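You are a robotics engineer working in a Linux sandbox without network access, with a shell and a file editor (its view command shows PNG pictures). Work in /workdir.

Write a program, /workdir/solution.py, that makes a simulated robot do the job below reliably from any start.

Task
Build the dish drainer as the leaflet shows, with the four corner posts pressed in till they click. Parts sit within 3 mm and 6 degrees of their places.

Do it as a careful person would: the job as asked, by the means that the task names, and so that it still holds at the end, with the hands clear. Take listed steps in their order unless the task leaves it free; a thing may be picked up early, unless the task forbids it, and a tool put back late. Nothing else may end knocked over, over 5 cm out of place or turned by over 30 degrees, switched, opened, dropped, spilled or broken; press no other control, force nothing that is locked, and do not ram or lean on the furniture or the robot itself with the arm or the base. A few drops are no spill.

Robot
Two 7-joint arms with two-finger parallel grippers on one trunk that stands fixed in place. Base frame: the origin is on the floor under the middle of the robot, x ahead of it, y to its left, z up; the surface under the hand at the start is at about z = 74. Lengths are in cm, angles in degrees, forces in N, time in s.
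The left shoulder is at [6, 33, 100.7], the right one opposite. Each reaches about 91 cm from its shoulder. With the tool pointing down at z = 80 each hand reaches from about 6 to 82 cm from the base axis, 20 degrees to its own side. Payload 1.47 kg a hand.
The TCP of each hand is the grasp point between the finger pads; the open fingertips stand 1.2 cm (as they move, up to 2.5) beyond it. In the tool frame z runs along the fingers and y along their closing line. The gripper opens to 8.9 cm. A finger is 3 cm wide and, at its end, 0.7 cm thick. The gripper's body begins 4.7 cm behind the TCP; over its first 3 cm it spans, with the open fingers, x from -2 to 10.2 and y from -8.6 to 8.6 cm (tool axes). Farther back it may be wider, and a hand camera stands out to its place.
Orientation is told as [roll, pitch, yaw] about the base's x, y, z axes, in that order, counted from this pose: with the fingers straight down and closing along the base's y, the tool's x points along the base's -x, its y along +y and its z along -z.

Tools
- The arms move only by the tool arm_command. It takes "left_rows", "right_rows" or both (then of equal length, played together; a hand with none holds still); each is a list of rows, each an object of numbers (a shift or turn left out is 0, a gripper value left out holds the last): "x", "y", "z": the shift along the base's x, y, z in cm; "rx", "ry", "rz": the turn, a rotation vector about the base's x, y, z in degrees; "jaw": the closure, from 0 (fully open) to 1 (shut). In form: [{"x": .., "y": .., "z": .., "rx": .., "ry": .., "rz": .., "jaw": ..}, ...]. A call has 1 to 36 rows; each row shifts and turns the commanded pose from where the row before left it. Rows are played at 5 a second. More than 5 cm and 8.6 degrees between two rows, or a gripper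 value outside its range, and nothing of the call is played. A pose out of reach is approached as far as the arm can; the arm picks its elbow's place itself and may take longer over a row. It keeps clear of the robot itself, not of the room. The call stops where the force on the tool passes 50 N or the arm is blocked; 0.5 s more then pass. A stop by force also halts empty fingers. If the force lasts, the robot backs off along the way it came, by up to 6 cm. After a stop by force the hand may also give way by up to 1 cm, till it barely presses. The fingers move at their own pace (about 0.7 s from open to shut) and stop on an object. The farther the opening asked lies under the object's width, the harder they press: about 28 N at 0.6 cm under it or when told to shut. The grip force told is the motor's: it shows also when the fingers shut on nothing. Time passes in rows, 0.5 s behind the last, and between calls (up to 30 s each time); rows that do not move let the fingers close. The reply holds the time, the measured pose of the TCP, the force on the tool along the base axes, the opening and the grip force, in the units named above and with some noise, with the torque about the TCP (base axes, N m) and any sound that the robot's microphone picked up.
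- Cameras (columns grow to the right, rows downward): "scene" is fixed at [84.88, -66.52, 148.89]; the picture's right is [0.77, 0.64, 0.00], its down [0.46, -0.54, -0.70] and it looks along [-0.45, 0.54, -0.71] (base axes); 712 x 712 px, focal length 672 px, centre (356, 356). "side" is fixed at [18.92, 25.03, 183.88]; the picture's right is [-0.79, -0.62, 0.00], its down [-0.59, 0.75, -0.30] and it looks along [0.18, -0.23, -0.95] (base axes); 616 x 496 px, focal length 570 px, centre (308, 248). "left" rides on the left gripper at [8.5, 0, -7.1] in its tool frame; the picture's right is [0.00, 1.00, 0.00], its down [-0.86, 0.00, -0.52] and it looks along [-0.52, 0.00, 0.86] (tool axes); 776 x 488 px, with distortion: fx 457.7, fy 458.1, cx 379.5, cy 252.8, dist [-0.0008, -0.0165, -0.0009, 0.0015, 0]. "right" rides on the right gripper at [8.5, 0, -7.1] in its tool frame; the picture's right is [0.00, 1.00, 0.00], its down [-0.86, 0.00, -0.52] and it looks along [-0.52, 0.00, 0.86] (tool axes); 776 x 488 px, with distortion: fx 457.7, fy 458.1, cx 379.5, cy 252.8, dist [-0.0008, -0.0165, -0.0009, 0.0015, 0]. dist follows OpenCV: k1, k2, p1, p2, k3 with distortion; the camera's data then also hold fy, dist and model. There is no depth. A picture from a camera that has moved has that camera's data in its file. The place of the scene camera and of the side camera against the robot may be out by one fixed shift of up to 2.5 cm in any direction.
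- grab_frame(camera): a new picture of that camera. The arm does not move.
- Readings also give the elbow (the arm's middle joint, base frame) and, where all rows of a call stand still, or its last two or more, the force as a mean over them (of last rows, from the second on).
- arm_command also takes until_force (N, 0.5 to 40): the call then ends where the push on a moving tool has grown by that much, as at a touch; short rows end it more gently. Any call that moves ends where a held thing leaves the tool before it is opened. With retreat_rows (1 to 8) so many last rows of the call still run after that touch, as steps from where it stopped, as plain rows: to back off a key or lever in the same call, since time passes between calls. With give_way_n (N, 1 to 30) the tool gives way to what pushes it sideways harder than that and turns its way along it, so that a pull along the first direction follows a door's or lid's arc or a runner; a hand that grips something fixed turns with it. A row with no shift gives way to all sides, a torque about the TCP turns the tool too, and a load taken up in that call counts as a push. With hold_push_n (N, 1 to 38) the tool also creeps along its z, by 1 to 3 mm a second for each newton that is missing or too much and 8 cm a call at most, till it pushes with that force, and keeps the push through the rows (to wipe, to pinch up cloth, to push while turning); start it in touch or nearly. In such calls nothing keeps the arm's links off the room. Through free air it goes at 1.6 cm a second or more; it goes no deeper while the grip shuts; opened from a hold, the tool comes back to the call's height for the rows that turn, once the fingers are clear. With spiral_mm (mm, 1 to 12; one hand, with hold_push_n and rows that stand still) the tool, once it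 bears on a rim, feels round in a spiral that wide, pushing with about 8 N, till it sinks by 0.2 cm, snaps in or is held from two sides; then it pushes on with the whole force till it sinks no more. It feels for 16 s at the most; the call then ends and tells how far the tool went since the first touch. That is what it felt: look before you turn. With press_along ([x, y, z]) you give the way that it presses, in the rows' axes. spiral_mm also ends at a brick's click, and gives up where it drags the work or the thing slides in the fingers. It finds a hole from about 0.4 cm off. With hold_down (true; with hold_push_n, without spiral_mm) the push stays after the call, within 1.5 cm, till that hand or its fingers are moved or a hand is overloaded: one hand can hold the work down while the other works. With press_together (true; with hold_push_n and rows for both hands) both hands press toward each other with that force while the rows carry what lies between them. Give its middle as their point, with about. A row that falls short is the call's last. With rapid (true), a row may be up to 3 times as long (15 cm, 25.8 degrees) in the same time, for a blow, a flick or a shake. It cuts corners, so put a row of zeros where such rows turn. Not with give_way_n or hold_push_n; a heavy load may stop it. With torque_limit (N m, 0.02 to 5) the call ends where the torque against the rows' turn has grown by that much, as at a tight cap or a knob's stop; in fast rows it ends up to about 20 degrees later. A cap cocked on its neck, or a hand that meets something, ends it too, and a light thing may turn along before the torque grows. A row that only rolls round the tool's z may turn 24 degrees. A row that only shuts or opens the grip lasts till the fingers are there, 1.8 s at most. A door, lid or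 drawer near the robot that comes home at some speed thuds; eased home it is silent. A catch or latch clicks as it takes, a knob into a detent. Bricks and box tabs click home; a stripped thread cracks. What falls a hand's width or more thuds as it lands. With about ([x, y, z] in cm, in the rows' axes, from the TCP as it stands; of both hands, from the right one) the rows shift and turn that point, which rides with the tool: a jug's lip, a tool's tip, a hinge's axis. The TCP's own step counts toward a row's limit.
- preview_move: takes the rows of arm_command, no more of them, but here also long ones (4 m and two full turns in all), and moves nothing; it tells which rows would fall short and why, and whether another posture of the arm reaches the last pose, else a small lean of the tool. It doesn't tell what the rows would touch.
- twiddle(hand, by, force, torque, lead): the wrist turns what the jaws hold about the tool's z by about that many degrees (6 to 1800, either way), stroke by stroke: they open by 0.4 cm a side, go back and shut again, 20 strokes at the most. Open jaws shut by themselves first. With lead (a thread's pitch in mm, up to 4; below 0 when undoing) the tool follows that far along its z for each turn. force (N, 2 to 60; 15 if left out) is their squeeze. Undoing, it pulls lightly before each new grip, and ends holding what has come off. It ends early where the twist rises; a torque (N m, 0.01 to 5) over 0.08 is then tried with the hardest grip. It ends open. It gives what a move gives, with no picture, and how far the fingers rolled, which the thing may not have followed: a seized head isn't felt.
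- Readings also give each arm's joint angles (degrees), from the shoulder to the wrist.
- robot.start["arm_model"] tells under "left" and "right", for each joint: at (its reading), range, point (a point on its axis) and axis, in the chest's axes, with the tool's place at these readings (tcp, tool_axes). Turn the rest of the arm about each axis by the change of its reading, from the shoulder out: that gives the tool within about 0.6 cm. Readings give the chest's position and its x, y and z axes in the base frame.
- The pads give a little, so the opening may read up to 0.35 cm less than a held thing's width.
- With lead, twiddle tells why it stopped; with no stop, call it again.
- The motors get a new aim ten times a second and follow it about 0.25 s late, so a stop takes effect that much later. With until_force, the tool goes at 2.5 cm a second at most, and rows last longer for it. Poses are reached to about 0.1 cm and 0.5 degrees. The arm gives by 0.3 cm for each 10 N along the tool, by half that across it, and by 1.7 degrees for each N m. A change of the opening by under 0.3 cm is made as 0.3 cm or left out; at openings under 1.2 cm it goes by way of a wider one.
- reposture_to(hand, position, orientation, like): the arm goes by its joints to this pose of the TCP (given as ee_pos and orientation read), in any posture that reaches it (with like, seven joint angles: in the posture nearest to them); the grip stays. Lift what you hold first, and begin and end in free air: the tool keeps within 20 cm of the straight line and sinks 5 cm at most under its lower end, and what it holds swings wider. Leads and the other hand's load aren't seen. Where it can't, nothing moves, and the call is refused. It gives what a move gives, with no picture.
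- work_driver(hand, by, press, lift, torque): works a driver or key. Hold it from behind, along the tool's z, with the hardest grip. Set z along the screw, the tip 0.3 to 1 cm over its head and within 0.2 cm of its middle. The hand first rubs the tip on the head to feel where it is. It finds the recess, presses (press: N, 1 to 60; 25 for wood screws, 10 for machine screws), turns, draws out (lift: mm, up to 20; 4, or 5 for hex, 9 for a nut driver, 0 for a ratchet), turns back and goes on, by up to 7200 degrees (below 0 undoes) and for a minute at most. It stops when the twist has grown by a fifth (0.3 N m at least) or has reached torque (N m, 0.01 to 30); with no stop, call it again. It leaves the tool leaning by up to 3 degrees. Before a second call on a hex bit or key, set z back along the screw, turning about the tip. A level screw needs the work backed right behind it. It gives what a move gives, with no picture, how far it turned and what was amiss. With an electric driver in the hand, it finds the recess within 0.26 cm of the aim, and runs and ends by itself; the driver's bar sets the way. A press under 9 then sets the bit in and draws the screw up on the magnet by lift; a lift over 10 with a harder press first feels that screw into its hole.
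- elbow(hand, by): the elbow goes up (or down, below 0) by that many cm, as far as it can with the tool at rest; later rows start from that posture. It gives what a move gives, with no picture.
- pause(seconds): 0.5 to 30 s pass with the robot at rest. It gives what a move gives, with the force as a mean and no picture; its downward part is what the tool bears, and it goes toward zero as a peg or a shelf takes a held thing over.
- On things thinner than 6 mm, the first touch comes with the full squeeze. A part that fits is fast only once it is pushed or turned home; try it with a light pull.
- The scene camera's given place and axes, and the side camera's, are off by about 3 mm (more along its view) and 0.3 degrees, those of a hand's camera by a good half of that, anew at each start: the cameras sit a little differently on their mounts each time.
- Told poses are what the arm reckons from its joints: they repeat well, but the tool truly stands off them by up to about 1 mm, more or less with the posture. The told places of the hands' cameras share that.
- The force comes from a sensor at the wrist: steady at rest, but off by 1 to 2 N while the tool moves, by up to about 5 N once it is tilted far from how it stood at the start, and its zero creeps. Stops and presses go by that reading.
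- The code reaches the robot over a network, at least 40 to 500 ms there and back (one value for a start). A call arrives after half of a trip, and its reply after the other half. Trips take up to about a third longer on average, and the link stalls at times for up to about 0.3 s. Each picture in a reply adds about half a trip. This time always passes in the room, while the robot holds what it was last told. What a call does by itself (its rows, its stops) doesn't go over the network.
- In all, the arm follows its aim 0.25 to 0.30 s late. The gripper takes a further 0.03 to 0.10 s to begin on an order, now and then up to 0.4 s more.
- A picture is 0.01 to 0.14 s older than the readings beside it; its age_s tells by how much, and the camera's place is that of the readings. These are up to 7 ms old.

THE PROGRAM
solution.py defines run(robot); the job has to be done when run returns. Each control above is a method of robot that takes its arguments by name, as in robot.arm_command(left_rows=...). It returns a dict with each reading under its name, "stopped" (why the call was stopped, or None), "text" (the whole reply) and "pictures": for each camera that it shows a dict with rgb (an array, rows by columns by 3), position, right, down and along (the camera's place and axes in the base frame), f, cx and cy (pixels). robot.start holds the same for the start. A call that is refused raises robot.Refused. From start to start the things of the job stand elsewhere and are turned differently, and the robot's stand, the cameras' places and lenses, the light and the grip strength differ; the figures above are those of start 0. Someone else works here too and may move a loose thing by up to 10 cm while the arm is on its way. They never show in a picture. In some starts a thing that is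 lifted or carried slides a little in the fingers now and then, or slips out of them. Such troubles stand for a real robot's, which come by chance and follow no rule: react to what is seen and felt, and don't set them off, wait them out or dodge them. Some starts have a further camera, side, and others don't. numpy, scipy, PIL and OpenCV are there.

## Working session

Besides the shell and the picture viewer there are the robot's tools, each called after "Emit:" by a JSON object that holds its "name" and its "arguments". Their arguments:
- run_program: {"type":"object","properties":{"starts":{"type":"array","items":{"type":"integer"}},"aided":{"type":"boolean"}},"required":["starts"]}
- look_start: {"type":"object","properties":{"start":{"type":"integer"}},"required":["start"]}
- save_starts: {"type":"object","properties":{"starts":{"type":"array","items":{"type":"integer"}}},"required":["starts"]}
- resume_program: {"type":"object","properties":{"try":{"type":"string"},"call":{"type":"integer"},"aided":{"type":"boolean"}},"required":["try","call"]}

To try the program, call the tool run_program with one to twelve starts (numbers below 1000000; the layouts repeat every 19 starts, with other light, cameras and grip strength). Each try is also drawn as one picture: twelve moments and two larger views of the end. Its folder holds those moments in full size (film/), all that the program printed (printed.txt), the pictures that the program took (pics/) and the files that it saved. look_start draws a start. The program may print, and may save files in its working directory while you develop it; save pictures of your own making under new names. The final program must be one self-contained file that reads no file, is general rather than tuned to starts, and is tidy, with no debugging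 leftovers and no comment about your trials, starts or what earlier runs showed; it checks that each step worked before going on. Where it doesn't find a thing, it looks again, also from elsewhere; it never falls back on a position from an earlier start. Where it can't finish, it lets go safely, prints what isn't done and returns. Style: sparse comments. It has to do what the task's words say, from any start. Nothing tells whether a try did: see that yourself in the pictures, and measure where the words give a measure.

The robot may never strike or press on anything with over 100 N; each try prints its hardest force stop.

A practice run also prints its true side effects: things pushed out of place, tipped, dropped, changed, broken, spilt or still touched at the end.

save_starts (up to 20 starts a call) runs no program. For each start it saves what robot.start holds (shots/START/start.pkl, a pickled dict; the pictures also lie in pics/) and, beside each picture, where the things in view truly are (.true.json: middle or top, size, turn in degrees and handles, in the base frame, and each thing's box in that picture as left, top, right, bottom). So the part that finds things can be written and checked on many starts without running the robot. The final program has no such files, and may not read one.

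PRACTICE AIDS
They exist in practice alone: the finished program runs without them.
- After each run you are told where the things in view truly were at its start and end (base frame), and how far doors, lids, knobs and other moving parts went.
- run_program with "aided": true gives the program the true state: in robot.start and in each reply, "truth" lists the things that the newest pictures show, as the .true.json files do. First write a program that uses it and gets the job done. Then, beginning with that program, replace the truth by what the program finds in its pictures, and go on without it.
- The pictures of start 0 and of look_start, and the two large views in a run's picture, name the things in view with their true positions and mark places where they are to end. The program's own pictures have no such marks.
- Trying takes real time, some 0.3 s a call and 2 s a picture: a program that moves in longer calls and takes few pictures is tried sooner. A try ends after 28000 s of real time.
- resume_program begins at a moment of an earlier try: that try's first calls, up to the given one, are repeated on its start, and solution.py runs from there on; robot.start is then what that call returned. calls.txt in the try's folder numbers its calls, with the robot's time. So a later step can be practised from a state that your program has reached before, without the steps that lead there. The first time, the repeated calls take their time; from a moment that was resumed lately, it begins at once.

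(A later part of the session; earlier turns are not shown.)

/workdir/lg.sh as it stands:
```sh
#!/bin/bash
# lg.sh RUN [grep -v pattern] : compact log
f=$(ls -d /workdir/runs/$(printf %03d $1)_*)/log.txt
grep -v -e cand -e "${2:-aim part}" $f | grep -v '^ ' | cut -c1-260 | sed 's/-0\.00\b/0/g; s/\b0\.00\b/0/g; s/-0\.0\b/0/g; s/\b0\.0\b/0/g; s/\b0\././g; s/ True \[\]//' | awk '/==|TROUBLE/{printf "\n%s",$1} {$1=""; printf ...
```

```bash
cd /workdir; ./lg.sh 8 | tail -n +2
```

```text
31 == runner left .07 <0 0 2.81|180.0 0 0> <-3.20 4.00 .72|0 0 0> direct; pre runner (.89 197) moved <-.01 .01 .06|2.1 -.3 -.1> local <39.92 25.91 75.12|.5 -.1 62.8>; grip 2.00 (0 .50 .20) <.06 .03 .08|.1 .1 0>; down 0 miss (.04 -.02) short .10 (.10 .70 .40) True (); check (.90 196) <.06 -.02 .14|-.1 -.6 -.1>;
50 == runner left .66 <2.64 0 2.81|180.0 0 0> <-3.20 -4.00 .72|0 0 0> direct; pre runner (.87 261) moved <-.04 -.04 .08|-2.3 0 0> local <53.46 44.44 74.64|-6.8 2.9 23.1>; grip 2.00 (-.20 .40 .30) <0 .01 .03|.2 .2 -.1>; down 0 miss (-.03 .03) short .06 (0 .40 .60) True (); check (.90 214) <.07 .03 .08|0 -.4 -.1>;
67 == hoop left 0 <0 0 9.51|180.0 0 -90.0> <-9.45 0 .72|0 0 0> direct; pre hoop (.77 70) moved <.01 -.04 0|0 0 0> local <8.00 -10.25 1.20|0 0 89.9>; grip .60 (-.10 .50 .30) <-.09 .07 .01|-.1 -.2 -.1>; down 0 miss (0 -.09) short -.03 (0 .60 .70) True (); check (.61 84) <0 0 0|0 2.2 -.2>;
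83 == hoop left 0 <0 0 9.51|180.0 0 -90.0> <-6.95 0 .72|0 0 0> direct; pre hoop (.75 68) moved <-.01 .04 0|0 0 -.2> local <8.00 -6.15 1.20|0 0 89.8>; grip .60 (0 .60 .20) <.01 -.03 -.01|-.3 -.1 .2>; down 0 miss (-.05 -.04) short -.03 (-.50 .60 .90) True (); check (.57 73) <-.02 0 0|0 0 0>;
98 == hoop left 0 <0 0 9.51|180.0 0 -90.0> <-4.45 0 .72|0 0 0> direct; pre hoop (.80 68) moved <.01 .01 0|0 0 -.1> local <8.00 -2.05 1.20|0 0 89.9>; grip .60 (-.10 .50 .40) <-.03 -.02 0|-.1 0 0>; down 0 miss (.05 -.06) short -.02 (0 .40 .70) True (); check (.64 84) <0 0 0|0 -1.9 0>;
114 == hoop left 0 <0 0 9.51|180.0 0 -90.0> <-1.95 0 .72|0 0 0> direct; pre hoop (.78 69) moved <-.01 .03 0|0 0 -.2> local <8.00 2.05 1.20|0 0 89.8>; grip .60 (-.20 .50 .40) <-.03 -.02 0|0 0 .4>; down 0 miss (-.02 -.11) short -.05 (0 .40 .80) True (); check (.62 72) <-.01 0 0|0 0 -.1>;
130 == hoop left 0 <0 0 9.51|180.0 0 -90.0> <.55 0 .72|0 0 0> direct; pre hoop (.82 69) moved <.01 -.01 0|0 0 -.2> local <8.00 6.15 1.20|0 0 89.9>; grip .60 (0 .50 .60) <-.02 .01 -.04|-.1 -.2 -.1>; down 0 miss (.09 .03) short -.05 (-.10 .30 .60) True (); check (.63 89) <-.05 0 0|0 5.0 .2>;
146 == hoop left 0 <0 0 9.51|180.0 0 -90.0> <3.05 0 .72|0 0 0> direct; pre hoop (.80 69) moved <.01 .04 0|0 -.1 -.2> local <8.00 10.25 1.20|0 -.1 89.9>; grip .60 (-.30 .50 .60) <.03 -.02 0|-.2 -.2 -.1>; down 0 miss (.01 -.01) short -.04 (-.20 .20 1.00) True (); check (.68 84) <-.03 .01 0|0 -.1 .2>;
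161 == holder right 0 <0 0 8.27|180.0 0 -90.0> <9.40 0 .72|0 0 0> direct; pre holder (.63 182) moved <.18 .03 -.02|.2 -1.2 0> local <54.30 -35.95 74.94|.5 -.9 88.1>; grip 5.00 (-.40 .10 2.00) <.08 -.10 -.09|.1 -.1 0>; down 0 miss (.06 -.02) short 1.12 (.20 .20 -.20) True (); down 1 miss (.01 -.08) short 1.13 (-.30 .20 -.10) True (); down 2 miss (.08 -.03) short 1.11 (-.50 0 -.10) True (); down 3 miss (-.01 .03) short 1.11 (-.10 -.10 -.30) True ();
192 TROUBLE the holder would not go in <49.31 -11.58 84.81|-179.4 -.2 -1.0> 5.00; Traceback (most recent call last):; the holder would not go in;; handling of the above exception, another exception occurred:;; (most recent call last):; still holding;; real 339.33 cpu 40.07;
```

```bash
cd /workdir && wc -l src/*.py lib/*.py && cat src/10_geom.py src/20_shapes.py
```

```text
  130 src/10_geom.py
  242 src/20_shapes.py
  157 src/30_fit.py
  150 src/40_find.py
  145 src/50_arm.py
  118 src/60_plan.py
  321 src/70_job.py
   45 lib/base.py
   41 lib/cam.py
    9 lib/data16.py
   69 lib/dev.py
   37 lib/hook.py
   11 lib/mont.py
    7 lib/shots.py
 1482 total
"""Builds the dish drainer: every part is located by fitting its edge model to hand-camera
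pictures, carried by whichever arm can reach, and inserted under sight and touch."""
import functools
import itertools
from collections import namedtuple

import cv2
import numpy as np
from scipy import fft
from scipy.optimize import linear_sum_assignment
from scipy.spatial.transform import Rotation

EX, EY, EZ = np.eye(3)
TABLE = 74.0


# ---------------------------------------------------------------- frames

def frame(p=(0, 0, 0), yaw=0., pitch=0., roll=0.):
    T = np.eye(4)
    T[:3, :3] = Rotation.from_euler('xyz', [roll, pitch, yaw], degrees=True).as_matrix()
    T[:3, 3] = p
    return T


def twist(v):
    T = np.eye(4)
    T[:3, :3] = Rotation.from_rotvec(v[3:]).as_matrix()
    T[:3, 3] = v[:3]
    return T


def untwist(T):
    return np.r_[T[:3, 3], Rotation.from_matrix(T[:3, :3]).as_rotvec()]


def inv(T):
    U = np.eye(4)
    U[:3, :3] = T[:3, :3].T
    U[:3, 3] = -T[:3, :3].T @ T[:3, 3]
    return U


def put(T, p):
    return np.asarray(p, float) @ T[:3, :3].T + T[:3, 3]


def shifted(T, d):
    U = T.copy()
    U[:3, 3] += d
    return U


def norm(v):
    return np.linalg.norm(v, axis=-1)


def unit(v):
    v = np.asarray(v, float)
    return v / np.maximum(norm(v), 1e-9)[..., None]


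def yaw_of(T):
    return np.degrees(np.arctan2(T[1, 0], T[0, 0]))


def angle(a, b):
    return np.degrees(np.arccos(np.clip(unit(a) @ unit(b), -1, 1)))


def wrap(a):
    return (a + 180.) % 360. - 180.


def along(a, b):
    """A frame midway between a and b whose z runs from a to b."""
    z = unit(np.subtract(b, a))
    x = unit(np.cross(EY if abs(z[1]) < .9 else EX, z))
    T = np.eye(4)
    T[:3] = np.c_[x, np.cross(z, x), z, np.add(a, b) / 2]
    return T


class Solids:
    """Boxes and cylinders: frames, half sizes, roundness and the body that each belongs to."""

    def __init__(self, items):
        self.items = items
        self.T = np.array([i[0] for i in items]).reshape(-1, 4, 4)
        self.half = np.array([i[1] for i in items]).reshape(-1, 3)
        self.round = np.array([i[2] for i in items], bool)
        self.owner = np.array([id(i[3]) for i in items])

    def near(self, p, radius):
        keep = self.distance(np.array([p])).min(0) < radius if self.items else []
        return Solids([i for i, k in zip(self.items, keep) if k])

    def distance(self, P):
        q = np.abs(np.einsum('mji,nmj->nmi', self.T[:, :3, :3], P[:, None] - self.T[:, :3, 3], optimize=True))
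        q[:, self.round, 0] = np.hypot(q[:, self.round, 0], q[:, self.round, 1])
        q[:, self.round, 1] = 0
        q -= self.half
        return norm(np.maximum(q, 0)) + np.minimum(q.max(-1), 0)

    def least(self, P, limit):
        """Each point's distance to the nearest solid, told exactly only where it is under limit."""
        extent = np.einsum('mij,mj->mi', np.abs(self.T[:, :3, :3]), self.half) + limit
        close = (np.abs(P[:, None] - self.T[:, :3, 3]) < extent).all(2).any(1)
        gap = np.full(len(P), float(limit))
        if close.any():
            gap[close] = self.distance(P[close]).min(1)
        return gap

    def hide(self, P, eye, own, margin=.08):
        """Which of the points P on the body own cannot be seen from eye."""
        hidden = np.zeros(len(P), bool)
        to, span = self.T[:, :3, 3] - eye, norm(P - eye)
        d = (P - eye) / span[:, None]
        n, m = np.nonzero((to ** 2).sum(1) - (d @ to.T) ** 2 < (norm(self.half) + 2 * margin) ** 2)
        h = self.half[m] + np.where(self.owner[m] == id(own), -.025, margin)[:, None]
        o = np.einsum('kji,kj->ki', self.T[m, :3, :3], P[n] - self.T[m, :3, 3])
        v = np.einsum('kji,kj->ki', self.T[m, :3, :3], -d[n]) + 1e-9
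        t0, t1 = (-h - o) / v, (h - o) / v
        lo, hi = np.minimum(t0, t1), np.maximum(t0, t1)
        k = self.round[m]
        a, b = (v[k, :2] ** 2).sum(1), (o[k, :2] * v[k, :2]).sum(1)
        root = np.sqrt(np.maximum(b * b - a * ((o[k, :2] ** 2).sum(1) - h[k, 0] ** 2), 0))
        lo[k, :2], hi[k, :2] = ((-b - root) / a)[:, None], ((-b + root) / a)[:, None]
        hidden[n[np.minimum(hi.min(1), span[n]) > np.maximum(lo.max(1), .3) + 1e-6]] = True
        return hidden


# ---------------------------------------------------------------- the parts

class Shape:
    """Edge samples and solids of a part; its origin is the middle of its underside and z is up.
    A sample is a point and a tangent. It may tell the way to its brighter side; on a rounded
    outline it has a signed radius and may tell which way that outline faces."""

    def __init__(self):
        self.rows, self.solids = [], []

    def edge(self, P, tangent, bright=0., radius=0., facing=0.):
        n = np.ones((len(P), 3))
        self.rows.append(np.c_[P, n * unit(tangent), n * bright, n * facing, n[:, 0] * radius])

    def line(self, a, b, step=.4, **marks):
        n = max(2, round(norm(np.subtract(b, a)) / step))
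        self.edge(a + np.outer((np.arange(n) + .5) / n, np.subtract(b, a)), np.subtract(b, a), **marks)

    def circle(self, x, y, z, r, bright=0, n=16):
        a = (np.arange(n) + .5) * 2 * np.pi / n
        out = np.c_[np.cos(a), np.sin(a), 0 * a]
        self.edge((x, y, z) + r * out, np.cross(EZ, out), bright * out)

    def outline(self, x, y, z, hx, hy, corner=0., bright=0, step=.4):
        a, b, q = hx - corner, hy - corner, np.radians([15, 45, 75])
        for s, t in SIGNS:
            self.line((x + s * hx, y, z), (x + s * hx, y + t * b, z), step, bright=bright * s * EX)
            self.line((x, y + t * hy, z), (x + s * a, y + t * hy, z), step, bright=bright * t * EY)
            if corner:
                out = np.c_[s * np.cos(q), t * np.sin(q), 0 * q]
                self.edge((x + s * a, y + t * b, z) + corner * out, np.cross(EZ, out), bright * out)

    def box(self, x, y, z0, z1, hx, hy, is_round=False):
        self.solids.append((frame((x, y, (z0 + z1) / 2)), (hx, hy, (z1 - z0) / 2), is_round))

    def walls(self, x, z0, z1, hx, hy, thick):
        for s in (-1, 1):
            self.box(x + s * (hx - thick / 2), 0, z0, z1, thick / 2, hy)
            self.box(x, s * (hy - thick / 2), z0, z1, hx, thick / 2)

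    def block(self, x, y, z0, z1, hx, hy, foot=True, step=.4):
        self.box(x, y, z0, z1, hx, hy)
        for z in (z1, z0)[:1 + foot]:
            self.outline(x, y, z, hx, hy, step=step)
        for s, t in SIGNS:
            self.line((x + s * hx, y + t * hy, z0), (x + s * hx, y + t * hy, z1), step)

    def bevel(self, a, b, r, facing, step=.4):
        for s in (-r, r):
            self.line(a, b, step, radius=s, facing=unit(facing))

    def rod(self, a, b, r, step=.25):
        self.solids.append((along(a, b), (r, r, norm(np.subtract(b, a)) / 2), True))
        self.bevel(a, b, r, (0, 0, 0), step)

    def done(self):
        E = np.vstack(self.rows)
        self.P, self.tangent, self.bright, self.facing, self.radius = E[:, :3], E[:, 3:6], E[:, 6:9], E[:, 9:12], E[:, 12]
        self.skin = np.vstack([put(F, box_skin(np.multiply(half, (.85, .85, 1) if is_round else 1), .7))
                               for F, half, is_round in self.solids])
        self.middle = (self.skin.min(0) + self.skin.max(0)) / 2
        return self


def box_skin(half, step):
    """Points spread over the surface of a box."""
    P = np.stack(np.meshgrid(*(np.linspace(-h, h, int(np.ceil(2 * h / step)) + 1) for h in half)), -1).reshape(-1, 3)
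    return P[(np.abs(P) > np.subtract(half, 1e-6)).any(1)]


SIGNS = list(itertools.product((-1, 1), repeat=2))
FLOOR, SOCKET_TOP, PIN_TOP, FRAME_TOP = .72, 2.45, 2.12, 1.89
SOCKET_X, SOCKET_Y, RUNNER_X, RUNNER_Y, FRAME_X = 12.2, 8.2, -3.2, 4., 9.4
HOOP_HOLES, PEG_HOLES, SHOULDER = (np.arange(6) - 2.5) * 2.5, (-4.5, 4.5), 6.6


def base_shape():
    s = Shape()
    s.box(0, 0, 0, FLOOR, 14, 10)
    s.walls(0, 0, 1.98, 14, 10, .28)
    s.outline(0, 0, 1.98, 14, 10, 1.24, step=.8)
    s.outline(0, 0, 1.98, 13.72, 9.72, .96, 1, .8)
    s.walls(FRAME_X, 0, FRAME_TOP, 2.86, 4.61, .3)
    s.outline(FRAME_X, 0, FRAME_TOP, 2.86, 4.61, bright=-1)
    s.outline(FRAME_X, 0, FRAME_TOP, 2.56, 4.31, bright=1)
    for i, j in SIGNS:
        x, y = i * SOCKET_X, j * SOCKET_Y
        s.box(x, y, 0, SOCKET_TOP, 1.1, 1.1, True)
        s.circle(x, y, SOCKET_TOP, 1.1, -1, 32)
        s.circle(x, y, SOCKET_TOP, .715, 1, 32)
        x, y = RUNNER_X + i * 7.9, j * RUNNER_Y
        s.rod((x, y, FLOOR + .1), (x, y, PIN_TOP - .35), .4)
        s.circle(x, y, PIN_TOP, .24, -1, 10)
    return s.done()


def bar_shape(hx, hy, height, holes):
    s = Shape()
    s.block(0, 0, 0, height, hx, hy)
    for (x, r), z in itertools.product(holes, (0, height)):
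        s.circle(x, 0, z, r, 1, 14)
    return s.done()


def hoop_shape():
    s = Shape()
    a = np.radians(np.arange(0, 181, 15))
    path = np.vstack([(0, 4, .3), np.c_[0 * a, 4.01 * np.cos(a), 4.05 + 4.01 * np.sin(a)], (0, -4, .3)])
    for p, q in zip(path, path[1:]):
        s.rod(p, q, .3, .35)
    for y in (-4, 4):
        s.circle(0, y, 0, .16, n=12)
    return s.done()


def holder_shape():
    s = Shape()
    a, b = 1.8, 3.55
    s.box(0, 0, 0, 7.9, 2.47, b)
    s.box(0, 0, 0, 7.9, a, 4.22)
    s.outline(0, 0, 8.5, 2.24, 3.99, .44, 1)
    for i in (-1, 1):
        s.box(i * 2.37, 0, 7.9, 8.48, .1, b)
        s.box(0, i * 4.12, 7.9, 8.48, a, .1)
        for z, r, up in ((8.42, .1, 1), (.2, .2, -1)):
            s.bevel((i * (2.5 - r), -b, z), (i * (2.5 - r), b, z), r, (i, 0, up))
            s.bevel((-a, i * (4.25 - r), z), (a, i * (4.25 - r), z), r, (0, i, up))
    for i, j in SIGNS:
        s.box(i * a, j * b, 0, 7.9, .68, .68, True)
        s.bevel((i * a, j * b, .3), (i * a, j * b, 8.2), .7, (i, j, 0))
        for k in (-1, 1):
            s.line((i * 1.98, j * .32 + k * .11, 8.02), (i * 2.2, j * .32 + k * .11, 8.02), .08, bright=-k * EY)
    return s.done()


def divider_shape():
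    s = Shape()
    s.block(0, 0, 0, 9.7, 2.125, .15, step=.3)
    return s.done()


def post_shape():
    s = Shape()
    s.rod((0, 0, .2), (0, 0, SHOULDER), .7)
    s.rod((0, 0, SHOULDER), (0, 0, 7.75), .4)
    s.circle(0, 0, .2, .7, n=24)
    s.circle(0, 0, SHOULDER, .7, n=24)
    s.circle(0, 0, 8.1, .24, n=10)
    return s.done()


def peg_shape():
    s = Shape()
    s.rod((0, 0, .35), (0, 0, 1.2), .4)
    s.rod((0, 0, 1.2), (0, 0, 5.22), .63)
    s.rod((0, 0, 5.22), (0, 0, 6.2), .65)
    for z, r, n in ((0, .24, 12), (1.2, .63, 20), (5.22, .65, 20), (6.4, .45, 14)):
        s.circle(0, 0, z, r, n=n)
    return s.done()


def board_shape(hx, hy, bars):
    s = Shape()
    s.block(0, 0, 0, 1, hx, hy, False, .8)
    for x, y, top, bx, by in bars:
        s.block(x, y, 1, top, bx, by, False, .6)
    return s.done()


def leaflet_shape():
    """The leaflet on its stand; its origin is the middle of its lower edge."""
    s = Shape()
    s.box(9.5, 0, 0, .2, 9.5, 21)
    s.solids.append((frame(pitch=32) @ frame((.3, 0, 15)), (.3, 21.5, 15), False))
    s.line((0, -21, .1), (0, 21, .1), bright=EX)
    return s.done()


SHAPES = dict(
    base=base_shape(), hoop=hoop_shape(), holder=holder_shape(), divider=divider_shape(), post=post_shape(), peg=peg_shape(),
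    runner=bar_shape(8.8, 1., 1.6, [(-7.9, .4), (7.9, .4)] + [(x, .315) for x in HOOP_HOLES]),
    rail=bar_shape(13.5, .9, 1.4, [(x, .425) for x in (-SOCKET_X, SOCKET_X) + PEG_HOLES]),
    leaflet=leaflet_shape(),
    tray=board_shape(14.48, 14, [(0, 10.8, 3., 12.5, 1.4), (0, 5.5, 2.6, 12.5, 1.1), (-7, -1, 3.2, 1.2, 2.8)]),
    rack=board_shape(14.48, 13, [(4, 0, 3.42, .9, 12), (12, 0, 3.42, .9, 12)]))


class Body:
    """A thing in the room; its pose is kept against its parent (another body, a hand or the room)."""

    def __init__(self, kind, local, parent=None):
        self.kind, self.local, self.parent = kind, local, parent

    @property
    def shape(self):
        return SHAPES[self.kind]

    def pose(self, view=None):
        return self.local if self.parent is None else self.parent.pose(view) @ self.local

    def attach(self, parent):
        T = self.pose()
        self.parent = parent
        self.local = T if parent is None else inv(parent.pose()) @ T

    def line(self):
        return [self] + (self.parent.line() if isinstance(self.parent, Body) else [])

    def solids(self, view=None):
        T = self.pose(view)
        return [(T @ F, half, is_round, self) for F, half, is_round in self.shape.solids]


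def finger_reach(width):
    """How far the fingertips stand beyond the TCP at this opening."""
    return np.interp(width, (0, 1.5, 3, 4.5, 6, 7.5, 8.9), (2.5, 2.52, 2.48, 2.35, 2.12, 1.75, 1.2))


def hand_boxes(width):
    """The gripper as boxes in the tool frame, each as its x, y and z range."""
    w, tip = width / 2, finger_reach(width)
    out, low = np.interp(width, (0, 3, 6, 8.9), (5.3, 6.5, 7.8, 8.7)), np.interp(width, (0, 3, 6, 8.9), (3.6, 4., 4.8, 6.))
    half = [(1.55, w, w + .7, tip - 3.9, tip), (.8, w + .7, w + 1.3, tip - 3.9, tip - .8),
            (1.5, w, w + 1.75, tip - 7.3, tip - 3.9), (.75, w + 1.7, w + 2.8, tip - 7.3, tip - 4.9),
            (.75, w + 2.7, out, -low - 3.5, -low + .4)]
    boxes = [(-x, x, *sorted((s * y0, s * y1)), z0, z1) for x, y0, y1, z0, z1 in half for s in (-1, 1)]
    return boxes + [(-2.8, 3., -5., 5., -9., -4.5), (-3.8, 3.8, -5., 5., -20., -9.), (-5.9, -3., -2.2, 2.2, -11.8, -7.9),
                    (7.2, 10.9, -1.8, 1.8, -9.8, -6.2), (3., 8., -.6, .6, -12.5, -9.)]


def hand_solids(T, width):
    return [(T @ frame(np.reshape(b, (3, 2)).mean(1)), np.diff(np.reshape(b, (3, 2))).ravel() / 2, False, None)
            for b in hand_boxes(width)]


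@functools.cache
def hand_skin(width):
    """Points on the gripper and the clearance that each of them needs."""
    skins = [put(T, box_skin(half, .5 if i < 4 else 1.4)) for i, (T, half, _, _) in enumerate(hand_solids(np.eye(4), width))]
    return np.vstack(skins), np.concatenate([np.full(len(P), .14 if i < 4 else .6) for i, P in enumerate(skins)])
```

```bash
cd /workdir && cat src/30_fit.py src/40_find.py
```

```text
# ---------------------------------------------------------------- pictures and edge fitting

class View:
    """One undistorted picture, with the hands as they stood. The camera is told @ lens.local."""

    def __init__(self, picture, lens, hands):
        self.K = np.array([[picture['f'], 0, picture['cx']], [0, picture.get('fy', picture['f']), picture['cy']], [0, 0, 1.]])
        rgb = np.ascontiguousarray(picture['rgb'], np.float32)
        self.size = rgb.shape[1::-1]
        grid = cv2.initUndistortRectifyMap(self.K, np.array(picture.get('dist', [0] * 5), float), None, self.K, self.size, cv2.CV_32F)
        rgb = cv2.remap(rgb, *grid, cv2.INTER_CUBIC, borderMode=cv2.BORDER_REPLICATE)
        light = rgb @ np.float32([.3, .55, .15])
        warm = cv2.GaussianBlur(rgb[..., 0] - rgb[..., 2], (0, 0), .9)
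        self.image = cv2.GaussianBlur(np.dstack([light, warm]), (0, 0), .7)
        self.told, self.lens, self.hands = told_camera(picture), lens, hands
        self.slack = Body(None, np.eye(4))

    def camera(self):
        return shifted(self.told @ self.lens.local, self.slack.local[:3, 3])

    def project(self, P):
        c = put(inv(self.camera()), P)
        z = np.maximum(c[..., 2:], 1e-3)
        return c[..., :2] / z * self.K.diagonal()[:2] + self.K[:2, 2], c

    def inside(self, uv, pad=3):
        return ((uv > pad) & (uv < np.array(self.size) - 1 - pad)).all(-1)

    def sample(self, uv):
        uv = uv.astype(np.float32)
        return cv2.remap(self.image, uv[..., 0], uv[..., 1], cv2.INTER_CUBIC, borderMode=cv2.BORDER_REPLICATE)

    def blockers(self, bodies):
        hands = [s for T, w in self.hands.values() for s in hand_solids(T, w) if norm(s[0][:3, 3] - self.told[:3, 3]) > 5]
        return Solids([s for b in bodies for s in b.solids(self)] + hands)


def told_camera(picture):
    T = np.eye(4)
    T[:3, :3] = Rotation.from_matrix(np.c_[picture['right'], picture['down'], picture['along']]).as_matrix()
    T[:3, 3] = picture['position']
    return T


class Edges:
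    """The samples of one body that show in one view, and the picture's edges near each of them."""

    def __init__(self, view, body, blockers):
        self.view, self.body, self.index = view, body, np.arange(len(body.shape.P))
        P, tangent, _ = self.world()
        eye = view.camera()[:3, 3]
        uv, c = view.project(P)
        s, T = body.shape, body.pose(view)
        faces = (unit(put(inv(T), P) - s.P) * s.facing).sum(1) >= .68 * norm(s.facing)
        k = np.flatnonzero(faces & view.inside(uv) & (c[:, 2] > 3) & (norm(np.cross(tangent, unit(eye - P))) > .2))
        self.index = k[~blockers.hide(P[k], eye, body)]

    def world(self):
        s, k, T = self.body.shape, self.index, self.body.pose(self.view)
        P, tangent = put(T, s.P[k]), s.tangent[k] @ T[:3, :3].T
        across = unit(np.cross(tangent, self.view.camera()[:3, 3] - P))
        return P + across * s.radius[k, None], tangent, s.bright[k] @ T[:3, :3].T

    def search(self, reach):
        """Finds the four strongest edges across each sample, within reach (cm) of it."""
        P, tangent, bright = self.world()
        uv, c = self.view.project(P)
        t = unit(self.view.project(P + .01 * tangent)[0] - uv)
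        self.normal = t[:, ::-1] * (1, -1)
        sign = np.sign(((self.view.project(P + .01 * bright)[0] - uv) * self.normal).sum(1))[:, None]
        self.scale = self.view.K[0, 0] / c[:, 2]
        n = int(min(40, reach * self.scale.max() + 3) * 2)
        s = np.arange(-n, n + 1) / 2
        profile = sum(self.view.sample((uv + o * t)[:, None] + s[:, None] * self.normal[:, None]) for o in (-1.2, 0, 1.2)) / 3
        g = profile[:, 2:] - profile[:, :-2]
        power = np.hypot(g[..., 0], .8 * g[..., 1]) * np.where(sign * g[..., 0] < 0, .15, 1)
        power /= 1.5 + .025 * profile[:, 1:-1, 0]
        a, b, d = power[:, :-2], power[:, 1:-1], power[:, 2:]
        peak = np.where((b > a) & (b >= d), b, 0)
        best = np.argsort(-peak, axis=1)[:, :4]
        place = s[2:-2] + .25 * (a - d) / np.minimum(a - 2 * b + d, -1e-6)
        self.place = np.take_along_axis(place, best, 1) + (uv * self.normal).sum(1)[:, None]
        strength = np.take_along_axis(peak, best, 1) ** 2
        self.strength = strength / (1.5 + strength)

    def match(self, spread):
        """Each sample's way to its edge (pixels), its weight, and how that way changes as the point moves."""
        P = self.world()[0]
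        uv, c = self.view.project(P)
        off = self.place - (uv * self.normal).sum(1)[:, None]
        sigma = np.maximum(spread * self.scale, .55)[:, None]
        w = self.strength * np.exp(-.5 * (off / sigma) ** 2)
        total = w.sum(1) + 1e-9
        nf = self.normal * self.view.K.diagonal()[:2] / c[:, 2:]
        slope = np.c_[nf, -(nf * c[:, :2]).sum(1) / c[:, 2]] @ self.view.camera()[:3, :3].T
        return P, (w * off).sum(1) / total, total / (total + .3) / sigma[:, 0] ** 2, slope

    def support(self):
        off = self.place - (self.view.project(self.world()[0])[0] * self.normal).sum(1)[:, None]
        return (self.strength * np.exp(-.5 * (off / np.maximum(.035 * self.scale, 1.)[:, None]) ** 2)).max(1)


class Free:
    """Lets a body move in a fit, by about shift (cm) and turn (degrees) along and about the axes of
    pivot, a frame in the body's own coordinates."""

    def __init__(self, body, shift, turn, pivot=np.eye(4)):
        self.body, self.pivot, self.start, self.x = body, pivot, body.local.copy(), np.zeros(6)
        self.sigma = np.r_[np.ones(3) * shift, np.radians(np.ones(3) * turn)] + 1e-5

    def step(self, dx):
        self.x += dx
        self.body.local = self.start @ self.pivot @ twist(self.x) @ inv(self.pivot)

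    def slopes(self, edges, P, slope):
        view = edges.view
        if self.body is view.slack:
            return np.c_[-slope, 0 * slope]
        if self.body is view.lens:
            F, slope = view.camera(), -slope
        elif self.body in edges.body.line():
            F = self.body.pose(view) @ self.pivot
        else:
            return None
        return np.c_[slope @ F[:3, :3], np.cross(P - F[:3, 3], slope) @ F[:3, :3]]


def fit(views, bodies, free, scene, reach=.4):
    """Moves the free bodies till the edges of bodies lie on those in the views. Returns for each body
    the share of its visible samples that found an edge, and their number."""
    spreads = [s for s in (1., .6, .35, .2, .12, .07) if s < reach] + [.04, .02]
    prior = np.concatenate([f.sigma for f in free]) ** -2 if free else None
    for stage, spread in enumerate(spreads if free else spreads[-1:]):
        if stage == 0 or spread in (.2, .04):
            sets = []
            for view in views:
                blockers = view.blockers(scene)
                sets += [e for e in (Edges(view, b, blockers) for b in bodies) if len(e.index) > 3]
        for e in sets:
            e.search(2.5 * spread)
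        for _ in range(4 if free else 0):
            H, g = np.diag(prior), -prior * np.concatenate([f.x for f in free])
            for e in sets:
                P, off, weight, slope = e.match(spread)
                blocks = [(i, J) for i, J in enumerate(f.slopes(e, P, slope) for f in free) if J is not None]
                if blocks:
                    k = np.concatenate([np.arange(6) + 6 * i for i, _ in blocks])
                    J = np.hstack([J for _, J in blocks])
                    JW = J.T * weight * .3
                    H[np.ix_(k, k)] += JW @ J
                    g[k] += JW @ off
            for f, dx in zip(free, np.linalg.solve(H, g).reshape(-1, 6)):
                f.step(dx)
    found = {b: np.concatenate([e.support() for e in sets if e.body is b] + [[]]) for b in bodies}
    return {b: (s.mean() if len(s) else 0., len(s)) for b, s in found.items()}


# ---------------------------------------------------------------- searching the table

CELL = .2


class TopView:
    """Pictures laid flat at chosen heights: how edges run there and how much it looks like wood.
    What the hands or the known bodies cover is left out."""

    def __init__(self, views, centre, half, known):
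        self.views, self.known, self.levels = views, known, {}
        self.corner = np.subtract(centre[:2], half)
        self.shape = np.ceil(2 * np.ones(2) * half / CELL).astype(int)
        self.padded = [fft.next_fast_len(n + 120, True) for n in self.shape]

    def clear(self, view, z):
        mask = np.ones(view.size[::-1], np.uint8)
        for T, half, _, _ in view.blockers(self.known).items:
            P = put(T, np.array(list(itertools.product(*zip(np.negative(half) - .1, np.add(half, .1))))))
            uv, c = view.project(P)
            if P[:, 2].max() > z and c[:, 2].min() > 1:
                cv2.fillConvexPoly(mask, cv2.convexHull(uv.round().astype(np.int32)), 0)
        return mask

    def level(self, z):
        if z not in self.levels:
            P = np.dstack([np.moveaxis(np.indices(self.shape), 0, -1) * CELL + self.corner, np.full(self.shape, z)])
            total = np.zeros((*self.shape, 5), np.float32)
            for view in self.views:
                uv, c = view.project(P)
                uv = uv.clip(-9, 9999).astype(np.float32)
                seen = cv2.remap(self.clear(view, z), uv[..., 0], uv[..., 1], cv2.INTER_NEAREST) * (c[..., 2] > 3)
                flat = cv2.remap(cv2.GaussianBlur(view.image, (0, 0), .8), uv[..., 0], uv[..., 1], cv2.INTER_LINEAR)
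                light = np.maximum(flat[..., 0], 0) + 25
                flat = np.dstack([np.log(light), flat[..., 1] / light])
                gx, gy = np.gradient(flat, axis=(0, 1))
                xx, xy, yy = (gx * gx).sum(-1), (gx * gy).sum(-1), (gy * gy).sum(-1)
                runs = cv2.GaussianBlur(np.dstack([xx - yy, 2 * xy]) / (xx + yy + .06 ** 2)[..., None], (0, 0), .8)
                total += np.dstack([runs, flat, np.ones(self.shape)]) * cv2.erode(seen, np.ones((3, 3)))[..., None]
            seen = np.minimum(total[..., 4:], 1)
            field = total[..., :4] / (total[..., 4:] + 1e-3)
            around = cv2.GaussianBlur(np.dstack([field[..., 2:], seen]), (0, 0), 12)
            field[..., 2:] += (1 - seen) * around[..., :2] / (around[..., 2:] + 1e-4)
            self.levels[z] = fft.rfft2(np.moveaxis(field, -1, 0), self.padded)
        return self.levels[z]

    def score(self, plan, yaw, tone):
        """How well a plan, turned by yaw, fits with its middle on each cell."""
        P, across, inner, outer, top = plan

        def stamp(points, values):
            grid = np.zeros(self.padded, np.float32)
            np.add.at(grid, tuple((put(frame(yaw=yaw), points)[:, :2] / -CELL).round().astype(int).T), values)
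            return fft.rfft2(grid)

        def cells(spectrum):
            return fft.irfft2(spectrum, self.padded)[:self.shape[0], :self.shape[1]]

        heights, turn, edges = np.round(P[:, 2]), 2 * (across + np.radians(yaw)), 0
        for z in np.unique(heights):
            k = heights == z
            field = self.level(round(P[k, 2].mean(), 1))
            edges += field[0] * stamp(P[k], np.cos(turn[k])) + field[1] * stamp(P[k], np.sin(turn[k]))
        if not tone:
            return cells(edges) / len(P)
        field = self.level(top)
        step = stamp(np.vstack([inner, outer]), np.r_[np.full(len(inner), 1 / len(inner)), np.full(len(outer), -1 / len(outer))])
        contrast = cells((float(np.sign(tone)) * .4 * field[2] - field[3]) * step)
        return cells(edges) / len(P) + abs(tone) * contrast.clip(-1, .45)


def plan_of(kind, rest):
    """What shows from above of a part resting at the pose rest: level edges, inside and surroundings."""
    body = Body(kind, rest)
    s, solids = body.shape, Solids(body.solids())
    P, tangent = put(rest, s.P), s.tangent @ rest[:3, :3].T
    across = unit(np.cross(tangent, EZ))
    P = P + across * s.radius[:, None]
    sky = rest[:3, 3] + 1e4 * EZ
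    k = (abs(tangent[:, 2]) < .3) & ~solids.hide(P, sky, body) & (P[:, 2] > P[:, 2].max() - 2.6)
    k &= ~Solids([(T, np.add(h, (.06, .06, 0)), r, o) for T, h, r, o in solids.items]).hide(P + .3 * EZ, sky, body)
    top = round(float(np.median(P[k, 2])), 1)
    lo, hi = P.min(0) - 1.2, P.max(0) + 1.2
    grid = np.stack(np.meshgrid(np.arange(lo[0], hi[0], CELL), np.arange(lo[1], hi[1], CELL), [top - .1]), -1).reshape(-1, 3)
    gap = np.minimum(solids.distance(grid), solids.distance(grid - .6 * EZ)).min(1)
    return P[k], np.arctan2(across[k, 1], across[k, 0]), grid[gap < 0], grid[(gap > .35) & (gap < 1.1)], top


def propose(top, kind, rests, yaws, tone=0., count=4):
    """The best places for a part, as (score, pose). A rest is its pose when lying at x = y = 0."""
    found = []
    for rest in rests:
        plan = plan_of(kind, rest)
        scores = np.array([top.score(plan, yaw, tone) for yaw in yaws])
        best, pick = scores.max(0), scores.argmax(0)
        for _ in range(count):
            i, j = np.unravel_index(best.argmax(), best.shape)
            found.append((best[i, j], frame((*(top.corner + (i * CELL, j * CELL)), 0), yaws[pick[i, j]]) @ rest))
            best[max(0, i - 12):i + 13, max(0, j - 12):j + 13] = -9
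    return sorted(found, key=lambda f: -f[0])


# Pitch and roll in which a part can lie, and whether it is lighter or darker than wood.
LYING = dict(runner=((0, 0), (0, 90)), rail=((0, 0), (0, 90)), holder=((0, 0), (90, 0), (0, 90)), hoop=((90, 0),),
             divider=((0, 90),), post=((90, 0),), peg=((90, 0),))
TONE = dict(runner=1, rail=-1, holder=-1, hoop=.5, divider=1, post=.5, peg=.3)


def resting(kind, pitch, roll, height):
    R = frame(pitch=pitch, roll=roll)
    return shifted(R, np.r_[-put(R, SHAPES[kind].middle)[:2], height - put(R, SHAPES[kind].skin)[:, 2].min()])


def loosely(body, shift, turn):
    return Free(body, shift, turn, frame(body.shape.middle))


def level(body, shift, turn):
    return Free(body, (shift, shift, 0), (0, 0, turn))


def rating(share, count):
    return share * count / (count + 20)


def settle_on(kind, T, views, known, reach):
    """Fits a loose part from the pose T, as it lies and rocked both ways. Returns its rating and pose."""
    middle, found = frame(SHAPES[kind].middle), []
    for rock in (0, -14, 14) if kind in ('runner', 'rail') else (0,):
        body = Body(kind, T @ middle @ frame(roll=rock) @ inv(middle))
        for turn, span in (((0, 4, 4), reach), (6, .15)) if kind in ('runner', 'rail') else ((10, reach),):
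            score = rating(*fit(views, [body], [loosely(body, span, turn)], known + [body], span)[body])
        found.append((score, body.local))
    return max(found, key=lambda f: f[0])


def search(kind, views, centre, half, known):
    """The likeliest pose of a loose part near centre, with its rating."""
    top, solids, found = TopView(views, centre, half, known), Solids([s for b in known for s in b.solids()]), [(0., None)]
    yaws = np.arange(0, 180, 3.) if kind in ('runner', 'rail') else np.arange(0, 360, 6.)
    for lie in LYING[kind]:
        for score, T in propose(top, kind, [resting(kind, *lie, z) for z in (TABLE, TABLE + 1)], yaws, TONE[kind], 2)[:3]:
            rated, T = settle_on(kind, T, views, known, .7)
            dbg('  cand', kind, score, T, rated)
            if (solids.least(put(T, SHAPES[kind].skin), .1) < -.2).mean() < .05 and all(
                    b.kind != kind or norm((b.pose() @ frame(b.shape.middle) - T @ frame(b.shape.middle))[:3, 3]) > 1.2 for b in known):
                found.append((rated, T))
    return max(found, key=lambda f: f[0])
```

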